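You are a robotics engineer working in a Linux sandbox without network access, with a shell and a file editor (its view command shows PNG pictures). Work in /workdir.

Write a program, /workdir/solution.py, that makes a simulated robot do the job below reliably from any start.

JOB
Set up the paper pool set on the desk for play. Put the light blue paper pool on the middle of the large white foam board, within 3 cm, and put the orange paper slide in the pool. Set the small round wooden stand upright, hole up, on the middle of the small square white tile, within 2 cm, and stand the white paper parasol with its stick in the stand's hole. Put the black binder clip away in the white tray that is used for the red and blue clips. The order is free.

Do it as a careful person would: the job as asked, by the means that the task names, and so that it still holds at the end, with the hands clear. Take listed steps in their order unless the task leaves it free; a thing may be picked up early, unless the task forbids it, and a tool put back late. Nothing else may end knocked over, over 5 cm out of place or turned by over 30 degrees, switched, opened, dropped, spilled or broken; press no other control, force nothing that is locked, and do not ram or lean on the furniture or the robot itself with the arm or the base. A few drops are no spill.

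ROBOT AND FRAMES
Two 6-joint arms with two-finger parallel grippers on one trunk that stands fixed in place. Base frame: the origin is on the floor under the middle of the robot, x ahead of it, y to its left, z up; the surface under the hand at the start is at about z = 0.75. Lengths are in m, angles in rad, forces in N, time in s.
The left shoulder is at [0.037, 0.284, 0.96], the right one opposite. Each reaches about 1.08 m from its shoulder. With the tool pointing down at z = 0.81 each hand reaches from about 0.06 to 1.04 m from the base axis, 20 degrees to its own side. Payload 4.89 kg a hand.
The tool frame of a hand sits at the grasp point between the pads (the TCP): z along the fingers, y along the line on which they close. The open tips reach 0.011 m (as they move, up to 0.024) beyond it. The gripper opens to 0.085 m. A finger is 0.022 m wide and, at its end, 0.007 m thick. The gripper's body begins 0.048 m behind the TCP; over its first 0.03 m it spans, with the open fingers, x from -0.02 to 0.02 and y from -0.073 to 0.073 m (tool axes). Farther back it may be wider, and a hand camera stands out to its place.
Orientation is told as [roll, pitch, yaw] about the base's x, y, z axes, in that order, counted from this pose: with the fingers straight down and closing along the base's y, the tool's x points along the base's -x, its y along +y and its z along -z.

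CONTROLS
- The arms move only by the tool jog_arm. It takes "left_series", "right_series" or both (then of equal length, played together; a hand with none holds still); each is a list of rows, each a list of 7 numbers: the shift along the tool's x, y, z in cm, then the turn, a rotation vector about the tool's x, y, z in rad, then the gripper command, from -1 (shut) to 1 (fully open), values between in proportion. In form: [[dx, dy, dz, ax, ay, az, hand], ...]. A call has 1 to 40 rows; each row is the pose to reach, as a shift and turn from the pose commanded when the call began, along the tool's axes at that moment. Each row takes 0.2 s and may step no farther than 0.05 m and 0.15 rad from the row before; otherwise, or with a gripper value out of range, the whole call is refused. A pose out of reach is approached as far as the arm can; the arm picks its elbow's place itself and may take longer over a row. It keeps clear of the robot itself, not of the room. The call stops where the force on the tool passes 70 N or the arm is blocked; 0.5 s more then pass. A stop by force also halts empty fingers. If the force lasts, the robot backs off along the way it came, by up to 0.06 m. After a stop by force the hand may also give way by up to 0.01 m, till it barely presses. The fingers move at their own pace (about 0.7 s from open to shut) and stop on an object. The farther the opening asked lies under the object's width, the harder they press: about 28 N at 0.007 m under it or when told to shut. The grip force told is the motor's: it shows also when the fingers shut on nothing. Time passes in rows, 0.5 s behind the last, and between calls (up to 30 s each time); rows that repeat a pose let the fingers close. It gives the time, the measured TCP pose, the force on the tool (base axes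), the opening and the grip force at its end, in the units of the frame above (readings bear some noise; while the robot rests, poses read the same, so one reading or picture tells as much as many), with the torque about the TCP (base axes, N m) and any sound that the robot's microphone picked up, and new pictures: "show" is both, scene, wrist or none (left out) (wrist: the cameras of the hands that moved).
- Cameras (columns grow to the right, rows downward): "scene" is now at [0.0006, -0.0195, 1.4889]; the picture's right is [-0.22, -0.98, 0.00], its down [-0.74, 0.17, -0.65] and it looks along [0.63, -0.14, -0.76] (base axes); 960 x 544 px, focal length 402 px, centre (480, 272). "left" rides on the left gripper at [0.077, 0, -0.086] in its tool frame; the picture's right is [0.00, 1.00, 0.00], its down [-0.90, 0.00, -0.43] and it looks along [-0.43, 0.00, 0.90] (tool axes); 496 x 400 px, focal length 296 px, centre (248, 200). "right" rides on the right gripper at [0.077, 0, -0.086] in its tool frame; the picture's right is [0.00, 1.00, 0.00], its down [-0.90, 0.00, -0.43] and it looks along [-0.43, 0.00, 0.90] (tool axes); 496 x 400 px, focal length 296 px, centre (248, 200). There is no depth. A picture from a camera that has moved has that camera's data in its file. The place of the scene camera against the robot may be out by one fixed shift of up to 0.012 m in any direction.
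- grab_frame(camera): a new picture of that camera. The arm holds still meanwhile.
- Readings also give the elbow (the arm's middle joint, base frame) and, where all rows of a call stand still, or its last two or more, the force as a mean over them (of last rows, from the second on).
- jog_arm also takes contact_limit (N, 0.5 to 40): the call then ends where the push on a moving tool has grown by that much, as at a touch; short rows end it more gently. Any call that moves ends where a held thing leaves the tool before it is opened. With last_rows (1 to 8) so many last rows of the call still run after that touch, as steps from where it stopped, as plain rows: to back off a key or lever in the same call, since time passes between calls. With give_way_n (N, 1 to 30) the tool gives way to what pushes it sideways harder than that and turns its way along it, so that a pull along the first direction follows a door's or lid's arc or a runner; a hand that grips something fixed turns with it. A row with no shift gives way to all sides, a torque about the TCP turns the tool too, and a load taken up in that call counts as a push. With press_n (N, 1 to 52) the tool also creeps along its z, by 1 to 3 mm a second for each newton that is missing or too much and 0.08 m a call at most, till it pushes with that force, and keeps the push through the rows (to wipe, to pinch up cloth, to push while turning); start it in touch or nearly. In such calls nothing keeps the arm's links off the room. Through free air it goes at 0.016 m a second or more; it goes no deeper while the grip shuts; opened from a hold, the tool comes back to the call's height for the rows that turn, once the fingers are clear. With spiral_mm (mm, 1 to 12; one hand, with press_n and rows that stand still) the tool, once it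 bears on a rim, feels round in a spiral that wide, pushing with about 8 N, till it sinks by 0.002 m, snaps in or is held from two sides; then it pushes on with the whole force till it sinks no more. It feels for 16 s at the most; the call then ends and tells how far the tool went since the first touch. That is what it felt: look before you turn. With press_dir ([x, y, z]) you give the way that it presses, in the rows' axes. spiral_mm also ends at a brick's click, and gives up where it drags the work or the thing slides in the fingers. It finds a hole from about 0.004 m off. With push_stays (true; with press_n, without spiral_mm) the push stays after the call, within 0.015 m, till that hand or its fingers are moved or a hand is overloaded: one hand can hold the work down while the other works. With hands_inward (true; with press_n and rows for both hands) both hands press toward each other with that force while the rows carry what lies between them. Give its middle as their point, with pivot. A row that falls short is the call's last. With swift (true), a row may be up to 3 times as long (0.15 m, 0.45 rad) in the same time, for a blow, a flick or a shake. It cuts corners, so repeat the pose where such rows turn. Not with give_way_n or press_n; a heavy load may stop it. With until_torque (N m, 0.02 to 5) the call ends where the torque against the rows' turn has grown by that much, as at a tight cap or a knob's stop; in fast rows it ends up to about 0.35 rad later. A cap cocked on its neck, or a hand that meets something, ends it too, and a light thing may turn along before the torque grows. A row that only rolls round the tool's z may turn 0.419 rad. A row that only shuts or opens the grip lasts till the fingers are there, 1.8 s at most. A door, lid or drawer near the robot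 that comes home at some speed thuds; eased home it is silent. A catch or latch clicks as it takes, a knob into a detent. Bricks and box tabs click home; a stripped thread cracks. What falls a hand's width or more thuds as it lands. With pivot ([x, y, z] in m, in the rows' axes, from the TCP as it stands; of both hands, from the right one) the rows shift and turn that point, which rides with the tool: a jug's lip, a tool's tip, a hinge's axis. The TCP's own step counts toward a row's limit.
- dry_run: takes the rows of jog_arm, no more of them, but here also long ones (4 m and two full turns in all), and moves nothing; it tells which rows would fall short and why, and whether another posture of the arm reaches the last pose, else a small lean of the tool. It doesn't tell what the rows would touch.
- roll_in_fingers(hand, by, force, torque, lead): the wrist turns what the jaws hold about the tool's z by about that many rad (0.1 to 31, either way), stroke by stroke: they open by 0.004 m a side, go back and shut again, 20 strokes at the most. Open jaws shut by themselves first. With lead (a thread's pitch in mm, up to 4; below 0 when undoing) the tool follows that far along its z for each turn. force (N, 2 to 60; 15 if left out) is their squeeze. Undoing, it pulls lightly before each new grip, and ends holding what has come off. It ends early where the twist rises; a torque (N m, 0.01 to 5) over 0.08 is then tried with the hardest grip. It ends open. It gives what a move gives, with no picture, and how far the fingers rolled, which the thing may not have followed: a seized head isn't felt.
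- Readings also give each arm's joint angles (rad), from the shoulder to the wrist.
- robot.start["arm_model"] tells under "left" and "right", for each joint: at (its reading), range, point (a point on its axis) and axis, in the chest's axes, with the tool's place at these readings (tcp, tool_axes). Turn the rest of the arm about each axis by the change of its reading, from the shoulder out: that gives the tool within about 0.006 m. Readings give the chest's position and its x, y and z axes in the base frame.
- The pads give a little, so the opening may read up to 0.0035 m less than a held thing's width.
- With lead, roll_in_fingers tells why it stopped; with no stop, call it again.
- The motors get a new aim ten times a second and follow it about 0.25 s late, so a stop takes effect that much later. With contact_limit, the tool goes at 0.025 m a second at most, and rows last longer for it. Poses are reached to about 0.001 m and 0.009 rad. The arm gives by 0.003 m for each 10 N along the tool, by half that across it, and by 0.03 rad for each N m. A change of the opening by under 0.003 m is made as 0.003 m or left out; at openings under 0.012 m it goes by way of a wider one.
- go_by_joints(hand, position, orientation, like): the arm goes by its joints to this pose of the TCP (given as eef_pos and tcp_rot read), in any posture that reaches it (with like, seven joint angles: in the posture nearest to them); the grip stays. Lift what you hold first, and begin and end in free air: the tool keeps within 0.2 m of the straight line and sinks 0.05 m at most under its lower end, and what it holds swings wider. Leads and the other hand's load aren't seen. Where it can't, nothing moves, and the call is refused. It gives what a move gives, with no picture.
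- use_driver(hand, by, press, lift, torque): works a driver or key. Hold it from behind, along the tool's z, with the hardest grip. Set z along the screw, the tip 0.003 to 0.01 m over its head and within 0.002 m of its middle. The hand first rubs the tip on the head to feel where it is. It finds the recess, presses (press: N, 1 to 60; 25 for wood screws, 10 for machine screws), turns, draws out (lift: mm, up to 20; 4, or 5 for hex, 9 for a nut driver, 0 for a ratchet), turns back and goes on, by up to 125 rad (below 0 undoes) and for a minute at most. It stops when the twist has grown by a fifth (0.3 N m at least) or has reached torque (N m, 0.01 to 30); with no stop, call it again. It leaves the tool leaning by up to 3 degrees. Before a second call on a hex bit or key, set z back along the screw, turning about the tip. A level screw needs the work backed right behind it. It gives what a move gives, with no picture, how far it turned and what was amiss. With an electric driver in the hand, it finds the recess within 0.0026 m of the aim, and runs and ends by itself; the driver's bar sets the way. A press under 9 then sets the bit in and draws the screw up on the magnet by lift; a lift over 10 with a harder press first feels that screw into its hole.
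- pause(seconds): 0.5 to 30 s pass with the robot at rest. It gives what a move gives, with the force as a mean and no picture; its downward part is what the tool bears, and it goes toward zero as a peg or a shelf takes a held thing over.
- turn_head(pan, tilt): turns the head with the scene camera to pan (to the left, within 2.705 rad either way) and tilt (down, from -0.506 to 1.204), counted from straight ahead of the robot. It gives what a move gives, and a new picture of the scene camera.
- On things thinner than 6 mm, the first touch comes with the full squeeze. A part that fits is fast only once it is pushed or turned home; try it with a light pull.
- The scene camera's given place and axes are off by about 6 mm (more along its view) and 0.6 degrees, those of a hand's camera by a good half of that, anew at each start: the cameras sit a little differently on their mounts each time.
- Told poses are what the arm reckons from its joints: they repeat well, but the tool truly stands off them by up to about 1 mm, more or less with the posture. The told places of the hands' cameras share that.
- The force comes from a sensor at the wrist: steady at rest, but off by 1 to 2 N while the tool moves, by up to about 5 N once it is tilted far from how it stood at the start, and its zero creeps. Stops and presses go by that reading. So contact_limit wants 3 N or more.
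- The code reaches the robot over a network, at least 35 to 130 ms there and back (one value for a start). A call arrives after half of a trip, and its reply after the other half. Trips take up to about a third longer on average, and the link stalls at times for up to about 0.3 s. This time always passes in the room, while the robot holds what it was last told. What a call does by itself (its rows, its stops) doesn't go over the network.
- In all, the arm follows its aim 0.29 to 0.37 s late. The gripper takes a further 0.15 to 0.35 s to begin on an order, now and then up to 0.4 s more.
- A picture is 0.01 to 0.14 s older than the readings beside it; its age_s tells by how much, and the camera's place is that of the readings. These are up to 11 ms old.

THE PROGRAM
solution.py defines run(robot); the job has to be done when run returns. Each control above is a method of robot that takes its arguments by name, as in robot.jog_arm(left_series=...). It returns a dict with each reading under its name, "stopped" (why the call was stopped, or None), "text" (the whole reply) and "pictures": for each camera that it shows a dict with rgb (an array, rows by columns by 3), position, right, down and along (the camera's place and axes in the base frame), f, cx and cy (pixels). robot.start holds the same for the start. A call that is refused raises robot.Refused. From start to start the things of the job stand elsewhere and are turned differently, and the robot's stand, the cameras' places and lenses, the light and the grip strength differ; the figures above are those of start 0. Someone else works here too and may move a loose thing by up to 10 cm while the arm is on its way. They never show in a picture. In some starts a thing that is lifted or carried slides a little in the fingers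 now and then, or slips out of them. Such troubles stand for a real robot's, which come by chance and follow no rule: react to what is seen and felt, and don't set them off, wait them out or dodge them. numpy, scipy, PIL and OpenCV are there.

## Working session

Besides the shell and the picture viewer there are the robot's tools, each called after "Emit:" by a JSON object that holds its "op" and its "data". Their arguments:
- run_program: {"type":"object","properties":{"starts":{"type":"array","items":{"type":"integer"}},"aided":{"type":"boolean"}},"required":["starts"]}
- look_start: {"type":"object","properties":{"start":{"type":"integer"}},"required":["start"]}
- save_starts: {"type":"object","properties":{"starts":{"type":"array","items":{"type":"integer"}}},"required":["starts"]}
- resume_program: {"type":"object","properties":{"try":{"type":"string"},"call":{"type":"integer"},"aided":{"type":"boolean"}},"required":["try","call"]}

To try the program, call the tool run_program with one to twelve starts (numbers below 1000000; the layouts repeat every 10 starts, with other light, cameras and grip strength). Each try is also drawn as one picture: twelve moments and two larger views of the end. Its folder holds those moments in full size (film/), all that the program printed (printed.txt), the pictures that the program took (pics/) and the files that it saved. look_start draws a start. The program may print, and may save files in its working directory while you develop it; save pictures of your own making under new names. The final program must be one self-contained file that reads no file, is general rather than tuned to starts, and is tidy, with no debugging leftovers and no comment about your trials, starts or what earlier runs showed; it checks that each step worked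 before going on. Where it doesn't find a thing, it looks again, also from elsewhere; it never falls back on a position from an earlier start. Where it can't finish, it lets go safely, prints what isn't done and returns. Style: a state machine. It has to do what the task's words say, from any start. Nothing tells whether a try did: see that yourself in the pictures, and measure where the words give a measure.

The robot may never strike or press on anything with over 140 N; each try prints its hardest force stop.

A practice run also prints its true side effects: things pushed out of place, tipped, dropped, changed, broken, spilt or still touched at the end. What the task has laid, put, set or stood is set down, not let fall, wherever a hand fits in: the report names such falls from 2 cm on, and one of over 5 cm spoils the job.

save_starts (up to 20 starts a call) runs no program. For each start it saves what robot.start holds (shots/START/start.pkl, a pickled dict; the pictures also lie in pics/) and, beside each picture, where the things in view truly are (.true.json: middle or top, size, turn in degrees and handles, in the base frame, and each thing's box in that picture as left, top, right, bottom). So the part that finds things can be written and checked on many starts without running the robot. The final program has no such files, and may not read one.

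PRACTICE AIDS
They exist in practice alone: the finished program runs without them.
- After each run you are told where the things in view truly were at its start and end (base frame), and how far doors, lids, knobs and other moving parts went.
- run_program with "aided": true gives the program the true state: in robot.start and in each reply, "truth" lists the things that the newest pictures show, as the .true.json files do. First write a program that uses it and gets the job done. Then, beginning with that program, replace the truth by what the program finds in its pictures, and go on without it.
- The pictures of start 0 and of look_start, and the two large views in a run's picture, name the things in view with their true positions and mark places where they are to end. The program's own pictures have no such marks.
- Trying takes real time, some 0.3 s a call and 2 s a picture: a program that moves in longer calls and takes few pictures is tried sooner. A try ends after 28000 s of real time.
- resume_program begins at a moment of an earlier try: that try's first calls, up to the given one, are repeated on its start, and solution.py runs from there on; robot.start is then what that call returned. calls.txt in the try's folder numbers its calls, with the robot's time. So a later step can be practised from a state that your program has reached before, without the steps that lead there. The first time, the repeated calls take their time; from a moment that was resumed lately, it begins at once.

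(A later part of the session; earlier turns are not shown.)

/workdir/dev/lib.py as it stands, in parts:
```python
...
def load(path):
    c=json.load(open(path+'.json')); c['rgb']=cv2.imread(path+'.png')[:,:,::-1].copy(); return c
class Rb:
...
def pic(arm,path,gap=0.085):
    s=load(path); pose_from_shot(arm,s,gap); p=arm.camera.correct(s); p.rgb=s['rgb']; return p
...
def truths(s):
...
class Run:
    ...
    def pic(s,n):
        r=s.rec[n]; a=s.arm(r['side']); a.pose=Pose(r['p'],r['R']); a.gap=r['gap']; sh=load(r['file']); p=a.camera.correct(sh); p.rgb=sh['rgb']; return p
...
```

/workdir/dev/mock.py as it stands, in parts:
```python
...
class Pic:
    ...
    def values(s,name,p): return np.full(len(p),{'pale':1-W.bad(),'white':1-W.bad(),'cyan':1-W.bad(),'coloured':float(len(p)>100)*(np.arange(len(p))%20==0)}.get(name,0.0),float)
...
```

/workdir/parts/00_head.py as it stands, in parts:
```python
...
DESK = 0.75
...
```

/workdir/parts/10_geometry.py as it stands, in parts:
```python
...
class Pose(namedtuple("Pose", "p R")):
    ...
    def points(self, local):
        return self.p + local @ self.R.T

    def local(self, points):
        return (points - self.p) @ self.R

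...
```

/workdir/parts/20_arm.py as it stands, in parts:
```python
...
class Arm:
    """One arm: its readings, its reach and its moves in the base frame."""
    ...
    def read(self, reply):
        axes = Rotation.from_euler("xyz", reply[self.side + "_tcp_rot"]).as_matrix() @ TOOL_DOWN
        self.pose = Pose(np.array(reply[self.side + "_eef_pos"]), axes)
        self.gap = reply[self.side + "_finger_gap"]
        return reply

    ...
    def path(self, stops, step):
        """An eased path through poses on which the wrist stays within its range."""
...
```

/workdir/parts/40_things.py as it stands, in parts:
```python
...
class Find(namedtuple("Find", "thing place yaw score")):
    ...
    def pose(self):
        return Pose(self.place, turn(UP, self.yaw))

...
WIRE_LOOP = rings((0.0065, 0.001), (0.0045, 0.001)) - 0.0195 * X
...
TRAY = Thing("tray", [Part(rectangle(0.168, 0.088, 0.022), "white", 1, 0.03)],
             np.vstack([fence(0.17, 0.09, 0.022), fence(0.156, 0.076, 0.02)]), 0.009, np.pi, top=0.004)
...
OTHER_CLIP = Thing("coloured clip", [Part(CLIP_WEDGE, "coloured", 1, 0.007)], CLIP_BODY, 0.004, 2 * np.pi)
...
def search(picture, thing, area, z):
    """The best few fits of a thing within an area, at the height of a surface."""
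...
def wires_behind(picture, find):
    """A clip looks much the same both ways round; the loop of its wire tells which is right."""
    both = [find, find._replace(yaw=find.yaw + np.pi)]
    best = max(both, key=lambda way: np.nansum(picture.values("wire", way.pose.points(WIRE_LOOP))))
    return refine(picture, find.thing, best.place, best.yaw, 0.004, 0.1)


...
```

```bash
cd /workdir && cat > dev/evclips.py <<'EOF'
import sys
exec(open('dev/lib.py').read())
from multiprocessing import Pool
variant=sys.argv[1] if len(sys.argv)>1 else 'A'
if os.path.exists(f'dev/var_{variant}.py'): exec(open(f'dev/var_{variant}.py').read())
def job(d0):
    s=int(d0.split('start')[1])
    rb=Rb(d0+'/start.pkl') if os.path.exists(d0+'/start.pkl') else Rb(s)
    arms={k:Arm(rb,k) for k in('left','right')}
    T=truths(s%10); out=[]
    if '009_start2004' in d0: return out
    for f in sorted(glob.glob(d0+'/pics/*.png')):
        if '/000_' in f or 'scene' in f: continue
        side=f[:-4].split('_')[-1]; c=json.load(open(f[:-4]+'.json'))
        if c['position'][2]<0.95: continue
        t=T[TRAY]; v=t.place-np.array(c['position']); z=v@c['along']
        u=np.array([v@c['right'],v@c['down']])/z*c['f']+[248,200]
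        if not 0.2<z<0.3 or abs(u[0]-248)>25 or abs(u[1]-145)>25: continue
        p=pic(arms[side],f[:-4])
        cl=search(p,OTHER_CLIP,t.place[:2]+[[-.08],[.08]],DESK+TRAY.top)
        row=[]
        for g in cl:
            w=wires_behind(p,g); loc=t.pose.local(w.place)
            ev=[np.nansum(p.values('wire',x.pose.points(WIRE_LOOP))) for x in (w,w._replace(yaw=w.yaw+np.pi))]
            row.append((round(1000*loc[0]),round(1000*loc[1]),round(float(np.degrees((w.yaw-t.yaw+np.pi)%(2*np.pi)-np.pi))),round(float(w.score),2),round(float(ev[0]),1),round(float(ev[1]),1)))
        out.append((f,sorted(row)))
    return out
if __name__=='__main__':
    runs=[r for r in sorted(glob.glob('runs/0*start*')) if r[5:8]>='007']
    with Pool(2) as P: res=sum(P.map(job,runs,1),[])
    pickle.dump(res,open(f'view/evclips_{variant}.pkl','wb'))
    print(len(res)); print(res[0])
    from collections import Counter
    print(Counter(tuple((int(np.sign(x[0])),int(abs(x[2])<90)) for x in r) for f,r in res))
    usual=Counter(tuple((int(np.sign(x[0])),int(abs(x[2])<90)) for x in r) for f,r in res).most_common(1)[0][0]
    for f,r in res:
        if tuple((int(np.sign(x[0])),int(abs(x[2])<90)) for x in r)!=usual: print(f,r)
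EOF
export OMP_NUM_THREADS=1 OPENBLAS_NUM_THREADS=1; time python dev/evclips.py
```

```text
195
('runs/007_start101/pics/074_right.png', [(-55, 0, -165, 0.9, 5.2, 0.6), (24, 3, 158, 0.8, 6.9, 0.2)])
Counter({((-1, 0), (1, 0)): 174, ((-1, 0), (1, 1)): 21})
runs/007_start204/pics/170_left.png [(-54, 0, -168, 0.87, 6.9, 1.6), (28, 2, -20, 0.92, 5.8, 5.7)]
runs/008_start1002/pics/192_right.png [(-58, -1, -164, 0.92, 12.4, 0.9), (22, 2, -21, 0.84, 15.3, 11.9)]
runs/008_start1034/pics/109_left.png [(-57, 0, -168, 0.88, 8.7, 0.8), (24, 3, -19, 0.92, 7.7, 7.6)]
runs/008_start1048/pics/184_right.png [(-54, -2, -164, 0.85, 3.0, 0.6), (26, 0, -20, 0.81, 4.0, 4.5)]
runs/009_start2002/pics/249_right.png [(-55, -2, -165, 0.84, 4.4, 0.8), (25, 1, -19, 0.76, 7.0, 6.3)]
runs/011_start2004/pics/284_left.png [(-57, 0, -167, 0.85, 3.7, 0.9), (24, 3, -21, 0.92, 6.6, 4.8)]
runs/012_start3001/pics/099_right.png [(-54, 1, -167, 0.85, 3.6, 0.4), (25, 4, -22, 0.77, 8.0, 4.5)]
runs/012_start3001/pics/174_right.png [(-54, 1, -167, 0.84, 3.8, 0.6), (25, 4, -23, 0.8, 10.9, 4.1)]
runs/012_start3006/pics/095_right.png [(-54, 0, -165, 0.67, 6.9, 1.1), (26, 2, -22, 0.82, 3.5, 3.6)]
runs/012_start3006/pics/218_right.png [(-54, 0, -165, 0.71, 7.0, 1.1), (26, 2, -22, 0.83, 3.2, 3.4)]
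runs/012_start3008/pics/174_left.png [(-55, -2, -165, 0.92, 8.9, 0.7), (25, 2, -20, 0.83, 7.4, 6.7)]
runs/012_start3009/pics/167_right.png [(-57, -2, -164, 0.9, 6.5, 0.4), (25, 0, -17, 0.82, 4.0, 4.5)]
runs/014_start4132/pics/093_right.png [(-56, -1, -166, 0.92, 7.9, 1.0), (24, 1, -20, 0.82, 18.0, 8.8)]
runs/014_start4132/pics/176_right.png [(-56, -2, -166, 0.92, 7.1, 1.1), (24, 1, -20, 0.83, 16.2, 9.5)]
runs/014_start4165/pics/170_right.png [(-57, 1, -167, 0.91, 5.0, 0.7), (24, 3, -23, 0.83, 8.9, 6.3)]
runs/014_start4198/pics/094_right.png [(-54, -3, -165, 0.9, 5.4, 0.7), (26, 0, -19, 0.85, 10.4, 6.9)]
runs/014_start4198/pics/172_right.png [(-54, -3, -164, 0.89, 5.4, 0.7), (26, 0, -19, 0.84, 9.0, 8.4)]
runs/016_start5785/pics/114_right.png [(-57, -1, -166, 0.92, 6.5, 1.2), (23, 1, -22, 0.87, 8.1, 8.0)]
runs/016_start6018/pics/179_left.png [(-58, -4, -166, 0.92, 3.7, 1.4), (22, -1, -19, 0.82, 3.9, 3.6)]
runs/016_start6129/pics/095_right.png [(-55, -2, -164, 0.87, 5.9, 1.0), (25, 2, -22, 0.81, 5.9, 4.2)]
runs/016_start6129/pics/193_right.png [(-55, -2, -166, 0.84, 6.8, 0.7), (25, 2, -21, 0.8, 6.0, 4.6)]
real	0m26.684s
user	0m48.271s
sys	0m3.328s
```

```bash
cd /workdir && cmp solution.py runs/016_start5230/solution.py && echo same && wc -l solution.py && ls runs | tail -15 && grep -n "class ClipStep" -A175 solution.py
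```

```text
same
1369 solution.py
014_start4165
014_start4176
014_start4187
014_start4198
014_start4209
016_start5230
016_start5341
016_start5452
016_start5563
016_start5674
016_start5785
016_start5896
016_start5907
016_start6018
016_start6129
828:class ClipStep(Step):
829-    words, thing, base = "put the black clip in the tray", CLIP, TRAY
830-    opening, held = 0.044, (0.01, 0.038)
831-
832-    def grips(self, posture):
833-        """By its two ends or, if it stands on one of them, above its wires."""
834-        if posture is CLIP:
835-            return pinches(0.003 * UP, Y, -UP, 0.032, (0, 0.25, -0.25, 0.5, -0.5))
836-        return pinches_all_round(0.024, 0.016, (0,))
837-
838-    def goals(self, desk):
839-        """The roomiest places between the clips that are there."""
840-        tray = desk.finds[TRAY]
841-        posts = np.vstack([tray.body, desk.fixtures[TRAY]])
842-        needs = np.vstack([CLIP.body, fence(0.022, self.opening + 0.014, 0.003)])
843-        spots = lattice(np.arange(-0.06, 0.061, 0.003), [-0.004, 0, 0.004], [TRAY.top])
844-        poses = [tray.pose @ Pose(spot, turn(UP, half + yaw))
845-                 for spot in spots for half in around(2) for yaw in (-0.5, -0.25, 0, 0.25, 0.5)]
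846-        room = np.array([clearance(pose.points(needs), posts) for pose in poses])
847-        return [poses[k] for k in np.argsort(-room)[:6] if room[k] > room.max() - 0.001]
848-
849-    def in_place(self, find, base):
850-        return base.covers(find.place, -0.01)
851-
852-    def is_done(self, desk, picture):
853-        """A clip that has come to stand on end or to lean in the tray shows only as a black patch."""
854-        patch = picture.values("black", desk.finds[TRAY].inside(0.004, 0.012)) > 0.9
855-        return super().is_done(desk, picture) or (CLIP in desk.handled and patch.sum() > 14)
856-
857-
858-class StandStep(Step):
859-    words, thing, base = "set the stand upright on the middle of the tile", STAND, TILE
860-    opening, held, tolerance = 0.048, (0.018, 0.033), 0.012
861-
862-    def grips(self, posture):
863-        """By its waist; if it lies on its side, with the hand leaning over its top end."""
864-        if posture is STAND:
865-            return pinches_all_round(0.011, 0.022, (0, 0.3, -0.3))
866-        return pinches(0.005 * X + 0.003 * UP, Y, -UP, 0.022, (0.6, 0.75))
867-
868-    def goals(self, desk):
869-        return [Pose(desk.finds[TILE].place + TILE.top * UP, turn(UP, yaw)) for yaw in around(8)]
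870-
871-
872-class ParasolStep(Step):
873-    words, thing, base = "stand the parasol in the stand's hole", PARASOL, STAND
874-    opening, held, proofs = 0.03, (0.0015, 0.007), 2
875-
876-    def grips(self, posture):
877-        """By the stick, short of the canopy, with the finger tips just past it."""
878-        point = (LYING if posture is PARASOL else ON_CANOPY).points(0.038 * UP)
879-        for lean in (0.07, 0.14, 0.21, 0.35, 0.5) if posture is PARASOL else (-0.25, -0.5, -0.7):
880-            down = turn(Y, -lean) @ -UP
881-            yield from pinches(point + 0.006 * down, Y, down, 0.0, (0,), 5 * abs(lean))
882-
883-    def goals(self, desk):
884-        """Upright with its foot on the mouth of the hole, held from any side."""
885-        mouth = desk.finds[STAND].place + STAND_HEIGHT * UP
886-        return [Pose(mouth, turn(UP, yaw)) @ LYING.inverse() for yaw in around(36)]
887-
888-    def allows(self, desk, arm, put):
889-        return bool(watching_headings(arm.partner, desk.finds[STAND].place, put))
890-
891-    def is_done(self, desk, picture):
892-        foot = desk.finds[STAND].place + (STAND_HEIGHT - HOLE_DEPTH) * UP
893-        _, _, fit = sight(picture, [CANOPY, FINIAL], foot, 0.022)
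894-        return fit > LIKELY
895-
896-
897-STEPS = (PoolStep(), SlideStep(), ClipStep(), StandStep(), ParasolStep())
898-
899-
900-def groundwork(step):
901-    """The steps that bring this step's base to its place."""
902-    return [other for other in STEPS if other.thing is step.base]
903-
904-
905-# ---------------------------------------------------------------- planning
906-
907-HOVER = 0.065
908-
909-Plan = namedtuple("Plan", "arm grip hold load put relay")
910-"""How a thing is to be moved.
911-
912-grip is the tool's pose on the thing as it lies, and hold the same on the thing
913-once it is righted. load is the thing's body in the tool frame, and put the
914-tool's pose at the goal. A relay only takes the thing to a better place for picking.
915-"""
916-
917-
918-class Planner:
919-    """Chooses the arm, the grip and the goal for moving a step's thing; busy is the arm that is out."""
920-
921-    def __init__(self, step, desk, busy):
922-        self.step, self.desk, self.busy = step, desk, busy
923-        self.posts = desk.posts(without=step.thing)
924-        self.hand = hand_body(step.opening)
925-        self.bulk = self.hand[self.hand[:, 2] < -0.03]
926-
927-    def strain(self, arm, pose):
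928-        """The cost of having the tool there; infinite where it cannot be."""
929-        if (not all(arm.reaches(near) for near in (pose, pose.shifted(HOVER * UP)))
930-                or pose.points(self.bulk)[:, 2].min() < DESK + 0.012):
931-            return np.inf
932-        stretch, wrist_height = arm.stretch(pose), arm.posture(pose)[2][2] - DESK
933-        return 0.5 * stretch + 3 * max(0.0, stretch - 0.75) + 15 * max(0.0, 0.18 - wrist_height)
934-
935-    def crowding(self, pose):
936-        """A cost that grows as the hand comes close to other things."""
937-        return 4 * ramp(clearance(pose.points(self.hand), self.posts), 0.014, 0.002) ** 2
938-
939-    def best(self, find, goals, relay):
940-        """The best way from a find to one of the goals; None if there is none."""
941-        best, least = None, np.inf
942-        for grip, effort in sorted(self.step.grips(find.thing), key=lambda grip: grip.effort):
943-            pick, hold, load = find.pose @ grip, find.thing.righting @ grip, grip.local(find.thing.body)
944-            for arm, change in ((self.busy, 0.0), (self.busy.partner, 0.4)):
945-                cost = effort + change + self.strain(arm, pick) + 0.15 * abs(arm.twist(pick))
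946-                if cost < least:
947-                    cost += self.crowding(pick)
948-                for put in [goal @ hold for goal in goals if cost < least]:
949-                    total = cost + self.strain(arm, put) + 0.2 * abs(arm.twist(put) - arm.twist(pick))
950-                    if total < least:
951-                        total += self.crowding(put)
952-                    if total < least and (relay or self.step.allows(self.desk, arm, put)):
953-                        best, least = Plan(arm, grip, hold, load, put, relay), total
954-        return best
955-
956-    def plan(self):
957-        """Straight to the goal if an arm can do that, else by way of a free spot on the desk."""
958-        thing = self.step.thing
959-        find, goals = self.desk.finds[thing], self.step.goals(self.desk)
960-        plan = self.best(find, goals, relay=False)
961-        for spot in self.desk.free_spots(find)[:4]:
962-            if not plan:
963-                halts = [Find(thing, spot, yaw, 0.0) for yaw in around(8)]
964-                useful = [halt.pose for halt in halts if self.best(halt, goals, relay=False)]
965-                plan = self.best(find, useful, relay=True)
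966-        if not plan:
967-            raise Trouble(f"no arm can move the {thing.name} from where it is")
968-        return plan
969-
970-
971-def carry_stops(arm, points, goal, posts):
972-    """The lowest way to take the hand with its load (points) from here to above a goal pose."""
973-    start, routes = arm.pose, []
974-    across = level(heading_of(goal.p - start.p) + np.pi / 2)
975-    poses = arm.path([start, goal], 0.01)
976-    middle = poses[len(poses) // 2]
977-    for bend in (0.0, 0.07, -0.07, 0.14, -0.14):
978-        stops = [start, middle.shifted(bend * across), goal]
979-        if bend == 0 or (arm.reaches(stops[1]) and 0.45 < stops[1].p[0] < 0.85):
980-            lift = max(headroom(pose.points(points), posts) for pose in arm.path(stops, 0.02))
981-            lift = max(lift + 0.009, 0.02)
982-            routes.append((lift + 0.08 * abs(bend), [stop.shifted(lift * UP) for stop in stops]))
983-    return min(routes, key=lambda route: route[0])[1]
984-
985-
986-# ---------------------------------------------------------------- the parasol into its hole
987-
988-def hole_view(stand, heading):
989-    return viewpoint(stand + (STAND_HEIGHT + 0.015) * UP, heading, 0.215, 0.62, slant=0.38)
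990-
991-
992-def watching_headings(watcher, stand, holding):
993-    """Two lines of sight on the hole, about square to each other and well away from the holding hand."""
994-    direct = heading_of(stand - watcher.shoulder)
995-    held_from = heading_of(holding.R[:, 2])
996-    usable = [heading for heading in direct + np.linspace(-1.2, 1.2, 25)
997-              if np.cos(heading - held_from) < 0.15 and watcher.reaches(hole_view(stand, heading))]
998-    pairs = [[a, b] for a in usable for b in usable if b - a > 0.6]
999-    return min(pairs, default=[],
1000-               key=lambda pair: abs(pair[1] - pair[0] - 1.4) + abs(np.mean(pair) - direct) / 2)
1001-
1002-
1003-class Insertion:
```

```bash
cd /workdir && cat dev/trayspot.py; echo ------; cat dev/evclips.py; echo -----; cat dev/lib.py; echo ----; cat dev/build.sh
```

```text
exec(open('dev/lib.py').read())
ims=[]
for s in range(3000,3010):
    d0=f'runs/012_start{s}'
    rb=Rb(s); arms={k:Arm(rb,k) for k in('left','right')}
    T=truths(s%10)
    shown=0
    for f in sorted(glob.glob(d0+'/pics/*.png'))[3:]:
        side=f[:-4].split('_')[-1]; sh=load(f[:-4])
        pos,al=np.array(sh['position']),np.array(sh['along'])
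        if not 0.95<pos[2]<1.02: continue
        a=arms[side]; p=pic(a,f[:-4])
        px=p.project(T[TRAY].place)
        if abs(px[0]-248)>40 or abs(px[1]-150)>60: continue
        d=Desk(); find=d.spot(p,TRAY,T[TRAY].place)
        if not find: continue
        d.note(p,find)
        goals=ClipStep().goals(d)
        posts=np.vstack([find.body,d.fixtures[TRAY]])
        needs=np.vstack([CLIP.body, fence(0.022, 0.058, 0.003)])
        print(s,f[-13:],'tray err',find.place[:2]-T[TRAY].place[:2],[(np.round(find.pose.local(g.p)[:2]*1000).tolist(),round(float(np.degrees(heading_of(find.pose.R.T@g.R[:,0])))),round(1000*clearance(g.points(needs),posts),1)) for g in goals])
        im=draw(p,[find],None,2)
        for q in (p.project(d.fixtures[TRAY])+.5)*2: cv2.circle(im,tuple(int(v) for v in q),1,(0,255,255),-1)
        for q in (p.project(goals[0].points(needs))+.5)*2: cv2.circle(im,tuple(int(v) for v in q),2,(255,0,255),-1)
        ims.append(label(im[0:600,200:800].copy(),str(s))); break
sheet(ims,4)
------
import sys
exec(open('dev/lib.py').read())
from multiprocessing import Pool
variant=sys.argv[1] if len(sys.argv)>1 else 'A'
if os.path.exists(f'dev/var_{variant}.py'): exec(open(f'dev/var_{variant}.py').read())
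def job(d0):
    s=int(d0.split('start')[1])
    rb=Rb(d0+'/start.pkl') if os.path.exists(d0+'/start.pkl') else Rb(s)
    arms={k:Arm(rb,k) for k in('left','right')}
    T=truths(s%10); out=[]
    if '009_start2004' in d0: return out
    for f in sorted(glob.glob(d0+'/pics/*.png')):
        if '/000_' in f or 'scene' in f: continue
        side=f[:-4].split('_')[-1]; c=json.load(open(f[:-4]+'.json'))
        if c['position'][2]<0.95: continue
        t=T[TRAY]; v=t.place-np.array(c['position']); z=v@c['along']
        u=np.array([v@c['right'],v@c['down']])/z*c['f']+[248,200]
        if not 0.2<z<0.3 or abs(u[0]-248)>25 or abs(u[1]-145)>25: continue
        p=pic(arms[side],f[:-4])
        cl=search(p,OTHER_CLIP,t.place[:2]+[[-.08],[.08]],DESK+TRAY.top)
        row=[]
        for g in cl:
            w=wires_behind(p,g); loc=t.pose.local(w.place)
            ev=[np.nansum(p.values('wire',x.pose.points(WIRE_LOOP))) for x in (w,w._replace(yaw=w.yaw+np.pi))]
            row.append((round(1000*loc[0]),round(1000*loc[1]),round(float(np.degrees((w.yaw-t.yaw+np.pi)%(2*np.pi)-np.pi))),round(float(w.score),2),round(float(ev[0]),1),round(float(ev[1]),1)))
        out.append((f,sorted(row)))
    return out
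if __name__=='__main__':
    runs=[r for r in sorted(glob.glob('runs/0*start*')) if r[5:8]>='007']
    with Pool(2) as P: res=sum(P.map(job,runs,1),[])
    pickle.dump(res,open(f'view/evclips_{variant}.pkl','wb'))
    print(len(res)); print(res[0])
    from collections import Counter
    print(Counter(tuple((int(np.sign(x[0])),int(abs(x[2])<90)) for x in r) for f,r in res))
    usual=Counter(tuple((int(np.sign(x[0])),int(abs(x[2])<90)) for x in r) for f,r in res).most_common(1)[0][0]
    for f,r in res:
        if tuple((int(np.sign(x[0])),int(abs(x[2])<90)) for x in r)!=usual: print(f,r)
-----
import sys, json, glob, os, pickle, time
for f in sorted(glob.glob('parts/[0-7]*.py')): exec(compile(open(f).read(),f,'exec'))
np.set_printoptions(precision=4,suppress=True,linewidth=200)
def load(path):
    c=json.load(open(path+'.json')); c['rgb']=cv2.imread(path+'.png')[:,:,::-1].copy(); return c
class Rb:
    Refused=KeyError
    def __init__(s,n): s.start=pickle.load(open(f'shots/{n}/start.pkl' if isinstance(n,int) else n,'rb'))
def pose_from_shot(arm,shot,gap):
    r,d,a=(np.array(shot[k]) for k in('right','down','along'))
    x=-0.902*d-0.431*a; z=-0.431*d+0.902*a
    R=np.column_stack([unit(x),unit(r),unit(z)]); arm.pose=Pose(np.array(shot['position'])-R@np.array([0.0765,0,-0.0857]),R); arm.gap=gap
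def pic(arm,path,gap=0.085):
    s=load(path); pose_from_shot(arm,s,gap); p=arm.camera.correct(s); p.rgb=s['rgb']; return p
NAMES={'foam base board':BOARD,'drip tile':TILE,'clip tray':TRAY,'paper pool':POOL,'paper slide':SLIDE,'binder clip':CLIP,'wooden parasol stand':STAND,'paper parasol':PARASOL}
def truths(s):
    T={}
    for k in (s,(s+10)%20):
      for c in('scene','left','right'):
        for t in json.load(open(f'shots/{k}/pics/000_{c}.true.json'))['things']:
            if 'centre' not in t and 'top' not in t: continue
            p=np.array(t.get('centre',t.get('top')))
            if t['name'] in NAMES and not(t['name']=='binder clip' and p[2]>.76):
                th=NAMES[t['name']]; yaw=np.radians(t.get('yaw',-23.4)); p[2]=DESK
                if th is PARASOL: yaw=0.467; p=p+0.028*level(yaw)
                if th is SLIDE: p=p-0.006*level(yaw)
                if th is CLIP: yaw+=np.pi
                T[th]=Find(th,p,yaw,1)
    return T
def draw(p,finds,path,sc=2,parts=None):
    im=cv2.resize(p.rgb[:,:,::-1].copy(),None,fx=sc,fy=sc,interpolation=cv2.INTER_CUBIC)
    for f in finds:
        if f is None: continue
        for part in f.thing.parts:
            px=(p.project(f.pose.points(part.corners))+0.5)*sc-0.5
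            cv2.polylines(im,[cv2.convexHull((px*16).astype(np.int32))],True,(0,255,0),1,cv2.LINE_AA,4)
        cv2.putText(im,'%s %.2f'%(f.thing.name,f.score),tuple(int(v) for v in px.min(0)),0,0.5,(0,255,255),1)
    if path: cv2.imwrite(path,im)
    return im
class Run:
    def __init__(s,name):
        s.dir=glob.glob(f'runs/{name}*')[0]; s.rec={r['n']:r for r in pickle.load(open(s.dir+'/rec.pkl','rb'))}
        fs=sorted((f[:-4] for f in glob.glob(s.dir+'/pics/*.png') if '/000_' not in f),key=lambda f:int(f.split('/')[-1].split('_')[0]))
        for r,f in zip(s.rec.values(),fs): r['file']=f
        s._arms={}
    def arm(s,side):
        if side not in s._arms: s._arms[side]=Arm(Rb(s.dir+'/start.pkl'),side)
        return s._arms[side]
    def pic(s,n):
        r=s.rec[n]; a=s.arm(r['side']); a.pose=Pose(r['p'],r['R']); a.gap=r['gap']; sh=load(r['file']); p=a.camera.correct(sh); p.rgb=sh['rgb']; return p
    def desk(s,n):
        d=Desk(); by={t.name:t for t in THINGS}; d.finds={by[k]:Find(by[k],*v) for k,v in s.rec[n]['finds'].items()}; return d
def sheet(ims,cols,path='view/a.png'):
    ims=list(ims)
    while len(ims)%cols: ims.append(ims[0]*0)
    cv2.imwrite(path,np.vstack([np.hstack(ims[i:i+cols]) for i in range(0,len(ims),cols)]))
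def label(im,t): cv2.putText(im,t,(4,14),0,0.5,(0,255,0),1); return im
----
#!/bin/bash
cd /workdir; cat parts/[0-7]*.py > solution.py; [ "$1" = dev ] && cat dev/spy.py >> solution.py; python -m py_compile solution.py && wc -l solution.py
```

```bash
cd /workdir && cat runs/016_start5907/printed.txt | head -60; ls runs/016_start5907/pics | grep png | tr '\n' ' '; ls runs/016_start5907; sed -n 1,330p solution.py
```

```text
PICK: the pool is no longer where it was seen
SET_DOWN: the black clip met something above its place
done: put the pool on the middle of the board
done: put the slide in the pool
done: put the black clip in the tray
done: set the stand upright on the middle of the tile
done: stand the parasol in the stand's hole
000_left.png 000_right.png 000_scene.png 004_right.png 007_right.png 011_left.png 014_left.png 016_left.png 019_left.png 021_left.png 024_left.png 030_left.png 032_left.png 035_left.png 038_left.png 041_left.png 044_left.png 046_left.png 049_left.png 055_left.png 063_left.png 065_left.png 067_left.png 070_left.png 072_left.png 074_left.png 081_left.png 088_left.png 092_right.png 094_right.png 097_right.png 099_right.png 101_right.png 107_right.png 118_right.png 121_right.png 123_right.png 126_right.png 128_right.png 130_right.png 132_right.png 138_right.png 145_right.png 148_right.png 150_right.png 152_right.png 154_right.png 156_right.png 162_right.png 169_right.png 170_right.png 172_right.png 175_right.png 178_right.png 180_right.png 189_left.png 191_left.png 196_left.png 198_left.png 201_left.png 208_right.png 211_right.png 213_right.png 215_right.png 217_right.png 219_right.png 220_right.png 223_right.png calls.txt
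film
film.png
pics
printed.txt
solution.py
"""Sets up the paper pool set: pool on the board, slide in the pool, clip in the
tray, stand on the tile and parasol in the stand.

Things are found by fitting their known outlines to the pictures of the hand
cameras. A state machine (Job) inspects, picks, carries and sets down each
thing, checks every result by a new look and repeats what is amiss.
"""

from collections import Counter, namedtuple
from enum import Enum, auto

import cv2
import numpy as np
from scipy.spatial.distance import cdist
from scipy.spatial.transform import Rotation

DESK = 0.75
DESK_AREA = np.array([[0.33, -0.6], [1.06, 0.5]])
TRAVEL_HEIGHT = DESK + 0.155


class Trouble(Exception):
    """Something did not go as planned; the state machine decides what comes next."""


# ---------------------------------------------------------------- geometry

X, Y, UP = np.eye(3)
TOOL_DOWN = np.diag([-1.0, 1.0, -1.0])


class Pose(namedtuple("Pose", "p R")):
    """A place and the axes that go with it."""

    def __matmul__(self, other):
        return Pose(self.points(other.p), self.R @ other.R)

    def points(self, local):
        return self.p + local @ self.R.T

    def local(self, points):
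        return (points - self.p) @ self.R

    def inverse(self):
        return Pose(-self.p @ self.R, self.R.T)

    def shifted(self, by):
        return Pose(self.p + by, self.R)

    def backed(self, distance):
        return self.shifted(-distance * self.R[:, 2])


SAME = Pose(np.zeros(3), np.eye(3))


def unit(v):
    return np.asarray(v, float) / np.linalg.norm(v)


def level(heading):
    """The horizontal unit vector with this heading."""
    return np.array([np.cos(heading), np.sin(heading), 0.0])


def heading_of(v):
    return float(np.arctan2(v[1], v[0]))


def turn(axis, angle):
    return Rotation.from_rotvec(unit(axis) * angle).as_matrix()


def apart(a, b):
    """The horizontal distance between two points."""
    return float(np.hypot(a[0] - b[0], a[1] - b[1]))


def ramp(x, low, high):
    return np.clip((x - low) / (high - low), 0.0, 1.0)


def lattice(*axes):
    return np.stack(np.meshgrid(*axes, indexing="ij"), -1).reshape(-1, len(axes))


def around(count):
    return np.arange(count) * 2 * np.pi / count


def rings(*circles, count=16):
    """Points on (radius, height) circles round the z axis."""
    spokes = np.array([level(heading) for heading in around(count)])
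    return np.vstack([radius * spokes + z * UP for radius, z in circles])


def rectangle(length, width, z):
    return lattice([-length / 2, length / 2], [-width / 2, width / 2], [z])


def fence(length, width, *heights):
    """Points all along the sides of a rectangle, at each of the heights."""
    xs, ys = (np.linspace(-size / 2, size / 2, int(size / 0.007) + 2) for size in (length, width))
    return np.vstack([lattice(xs, ys[[0, -1]], heights), lattice(xs[[0, -1]], ys, heights)])


def mirrored(points):
    return np.vstack([points, np.array(points) * [1, -1, 1]])


def clearance(points, posts):
    """The least gap between points and posts that rise from the desk."""
    above = np.maximum(points[:, 2:] - posts[:, 2], 0)
    return float(np.hypot(cdist(points[:, :2], posts[:, :2]), above).min(initial=1.0))


def headroom(points, posts):
    """How far points must rise to pass over the posts near them."""
    near = cdist(points[:, :2], posts[:, :2]) < 0.02
    return float((posts[:, 2] - points[:, 2:])[near].max(initial=DESK - points[:, 2].min()))


def climb(score, start, steps, rounds=3):
    """Maximise a score of many candidates at once on ever finer grids."""
    best, steps = np.array(start, float), np.array(steps, float)
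    for _ in range(rounds):
        trials = best + lattice(*[[0, -s, s, -2 * s, 2 * s] if s else [0] for s in steps])
        scores = score(trials)
        best, steps = trials[np.argmax(scores)], steps / 2
    return best, float(scores.max())


# ---------------------------------------------------------------- arms

FULL_GAP = 0.085
WRIST_RADIUS = 0.045
CAMERA_MOUNT = np.array([0.077, 0.0, -0.086])


def tip_reach(gap):
    """How far the finger tips reach beyond the TCP at this opening."""
    return 0.024 - 0.057 + np.sqrt(0.057 ** 2 - (gap / 2 - 0.005) ** 2)


def hand_body(gap):
    """Points on the fingers, the palm, the camera and the cable plug, in the tool frame."""
    profile = ((0, 0), (0.007, 0), (0.009, 0.016), (0.017, 0.021), (0.028, 0.041), (0.033, 0.07))
    finger = [(x, gap / 2 + out, tip_reach(gap) - back)
              for x in np.linspace(-0.011, 0.011, 5) for out, back in profile]
    return np.vstack([mirrored(finger),
                      rings((0.038, -0.085), (0.04, -0.12), (0.04, -0.16), (0.045, -0.2), count=12),
                      lattice([0.06, 0.095], [-0.02, 0.0, 0.02], [-0.075, -0.11]),
                      lattice([-0.052], [-0.015, 0.0, 0.015], [-0.1, -0.13])])


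def viewpoint(target, heading, distance, lean, slant=0.26):
    """The tool pose from which the camera sees a target along a heading.

    The tool leans from the vertical, and the line of sight slants from the tool.
    """
    R = turn(UP, heading) @ turn(Y, -lean) @ TOOL_DOWN
    sight = np.array([-np.sin(slant), 0.0, np.cos(slant)])
    return Pose(target - R @ (distance * sight + CAMERA_MOUNT), R)


class Arm:
    """One arm: its readings, its reach and its moves in the base frame."""

    def __init__(self, robot, side):
        self.robot, self.side = robot, side
        self.partner = None
        self.read(robot.start)
        self.jaws_aim = FULL_GAP
        model = robot.start["arm_model"][side]
        points = np.array(model["point"]) + robot.start["chest position"]
        tcp = np.array(model["tcp"]) + robot.start["chest position"]
        across = np.array(model["axis"][1])
        flat = points - np.outer(points @ across, across)
        self.shoulder = points[0]
        self.offset = (points[6] - points[0]) @ across
        self.span = np.linalg.norm(flat[3] - flat[1]) + np.linalg.norm(flat[4] - flat[3])
        self.wrist_link = apart(points[6], points[5])
        self.hand_length = points[5, 2] - tcp[2]
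        self.twist_limit = model["range"][6][1] - 0.05
        self.outward = np.sign(self.shoulder[1])
        self.rest = Pose(np.array([0.45, 0.64 * self.outward, DESK + 0.24]), TOOL_DOWN)
        self.camera = HandCamera(self)

    def read(self, reply):
        axes = Rotation.from_euler("xyz", reply[self.side + "_tcp_rot"]).as_matrix() @ TOOL_DOWN
        self.pose = Pose(np.array(reply[self.side + "_eef_pos"]), axes)
        self.gap = reply[self.side + "_finger_gap"]
        return reply

    def posture(self, pose):
        """The arm plane's heading with the three wrist angles, and the two wrist points."""
        x, y, z = pose.R.T
        outer = pose.p - self.hand_length * z
        radius = max(apart(outer, self.shoulder), 0.15)
        heading = heading_of(outer - self.shoulder) - np.arcsin(self.offset / radius)
        across = level(heading + np.pi / 2)
        link = unit(np.cross(z, across))
        angles = np.array([heading, np.arctan2(link[2], link @ level(heading)),
                           np.arcsin(z @ across), np.arctan2(-y @ link, -x @ link)])
        return angles, outer, outer - self.wrist_link * link - self.offset * across

    @staticmethod
    def axes_of(angles):
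        heading, pitch, swing, twist = angles
        return (Rotation.from_euler("ZYX", [heading, -pitch, swing]).as_matrix()
                @ turn(UP, twist) @ TOOL_DOWN)

    def twist(self, pose):
        return self.posture(pose)[0][3]

    def stretch(self, pose):
        return apart(self.posture(pose)[1], self.shoulder)

    def reaches(self, pose, spare=0.01):
        (_, pitch, swing, twist), outer, inner = self.posture(pose)
        underside = min(outer[2], inner[2] - 0.055 * max(0.0, np.sin(pitch))) - WRIST_RADIUS
        return (0.3 < np.linalg.norm(inner - self.shoulder) < self.span - spare
                and abs(swing) < 1.3 and abs(twist) < self.twist_limit
                and underside > DESK + 0.055 and outer[0] > 0.22 and pose.p[1] * self.outward > -0.4)

    def path(self, stops, step):
        """An eased path through poses on which the wrist stays within its range."""
        knots = np.array([np.r_[pose.p, self.posture(pose)[0]] for pose in stops])
        legs = np.diff(knots, axis=0)
        lengths = np.maximum(np.linalg.norm(legs[:, :3], axis=1), np.abs(legs[:, 3:]).sum(1) / 3.3)
        marks = np.r_[0, np.cumsum(lengths + 1e-9)]
        rows = np.arange(int(np.ceil(marks[-1] / step)) + 2)
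        pace = np.minimum(1.0, (np.minimum(rows, rows[::-1]) + 1) / 2.5)
        walked = marks[-1] * np.cumsum(pace) / pace.sum()
        states = np.array([np.interp(walked, marks, column) for column in knots.T]).T
        return [Pose(state[:3], self.axes_of(state[3:])) for state in states]

    def play(self, poses, **options):
        """Send poses as rows; returns why the arm stopped early, or None."""
        grip = 2 * self.jaws_aim / FULL_GAP - 1
        while poses:
            rows = []
            for pose in poses[:40]:
                spin = Rotation.from_matrix(self.pose.R.T @ pose.R).as_rotvec()
                if rows and np.linalg.norm(spin) > 2.6:
                    break
                rows.append([*(100 * self.pose.local(pose.p)).tolist(), *spin.tolist(), grip])
            poses = poses[len(rows):]
            reply = self.read(self.robot.jog_arm(**{self.side + "_series": rows}, **options))
            if reply["stopped"]:
                return reply["stopped"]
        return None

    def move(self, *stops, step=0.02):
        """Move through free air."""
        stopped = self.play(self.path([self.pose, *stops], step) + [stops[-1]])
        if stopped or np.linalg.norm(self.pose.p - stops[-1].p) > 0.015:
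            raise Trouble(f"the {self.side} arm did not arrive: {stopped or 'out of reach'}")

    def travel(self, goal):
        """Take the empty hand to a pose, over all that stands on the desk."""
        high = [pose.shifted(max(0, TRAVEL_HEIGHT - pose.p[2]) * UP) for pose in (self.pose, goal)]
        if np.linalg.norm(goal.p - self.pose.p) > 0.01 or np.abs(goal.R - self.pose.R).max() > 0.05:
            self.move(*high, goal, step=0.04)

    def feel(self, goal, step=0.005):
        """Move slowly until the goal or a touch; returns the distance that was left."""
        self.play(self.path([self.pose, goal], step), contact_limit=3.5)
        return float(np.linalg.norm(goal.p - self.pose.p))

    def jaws(self, gap):
        self.jaws_aim = gap
        self.play([self.pose])
        self.play([self.pose])

    def park(self):
        self.jaws_aim = FULL_GAP
        self.travel(self.rest)


# ---------------------------------------------------------------- pictures

def closed(image):
    """The image with its thin dark lines filled in."""
    return cv2.morphologyEx(image, cv2.MORPH_CLOSE, np.ones((7, 7), np.uint8))


class Picture:
    """A camera picture with colours told against the wood of the desk.

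    light is the log brightness, cool the log of blue over red, and tint the
    log of magenta over green. Each cue is about 1 on its kind of thing.
    """

    CUES = {
        "white": lambda light, cool, tint: (np.clip(cool / 0.22, 0, 2) * ramp(light, -1.4, -0.9)
                                            * ramp(np.abs(tint), 0.2, 0.12)),
        "pale": lambda light, cool, tint: (np.clip(cool / 0.3, 0, 1.2) * ramp(light, -1.4, -0.9)
                                           * ramp(tint, 0.2, 0.12)),
        "cyan": lambda light, cool, tint: ramp(tint, -0.03, -0.13) * ramp(cool, 0.25, 0.45),
        "orange": lambda light, cool, tint: (np.clip((0.25 * np.minimum(light, 0) - cool) / 0.3, 0, 2)
                                             * ramp(tint, 0.6, 0.4) * ramp(tint, -0.3, -0.18)),
        "black": lambda light, cool, tint: closed(ramp(light, -0.4, -1.2) * ramp(cool, -0.08, 0.1)
                                                  * ramp(cool, 0.85, 0.65) * ramp(np.abs(tint), 0.35, 0.2)),
        "beech": lambda light, cool, tint: (np.clip(-tint / 0.06, 0, 1.2) * ramp(tint, -0.4, -0.25)
                                            * ramp(cool, 0.32, 0.2)),
        "canopy": lambda light, cool, tint: (np.clip(cool / 0.22, 0, 2) * ramp(light, -1.6, -1.1)
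                                             * ramp(tint + 0.5 * np.maximum(light, 0), -0.06, 0.02)),
        "lilac": lambda light, cool, tint: np.clip(tint / 0.09, 0, 2) * ramp(light, -1.4, -0.9),
        "dark": lambda light, cool, tint: -light / 0.8,
        "coloured": lambda light, cool, tint: closed(np.maximum(ramp(tint, 0.2, 0.4), ramp(cool, 0.65, 0.9))),
        "wire": lambda light, cool, tint: closed(light) + closed(-light),
    }

    def __init__(self, shot, wood=None):
        self.place = np.array(shot["position"], float)
        self.axes = np.array([shot["right"], shot["down"], shot["along"]], float)
        self.f, self.centre = shot["f"], np.array([shot["cx"], shot["cy"]]) - 0.5
        rgb = shot["rgb"].astype(np.float32) + 6
        r, g, b = np.moveaxis(np.log(cv2.GaussianBlur(rgb, (0, 0), 0.9)), 2, 0)
        raw = np.array([np.log(cv2.GaussianBlur(rgb.mean(2), (0, 0), 0.6)), b - r, r + b - 2 * g])
        self.wood = self.wood_colour(raw) if wood is None else wood.copy()
        bare = (np.abs(raw[1] - self.wood[1]) < 0.08) & (np.abs(raw[2] - self.wood[2]) < 0.05)
        if bare.mean() > 0.05:
            self.wood[0] = np.percentile(raw[0][bare], 65)
        self.channels = raw - self.wood[:, None, None].astype(np.float32)
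        self.hidden = np.zeros(raw.shape[1:], np.uint8)
        self.cues = {}

    def wood_colour(self, raw):
```

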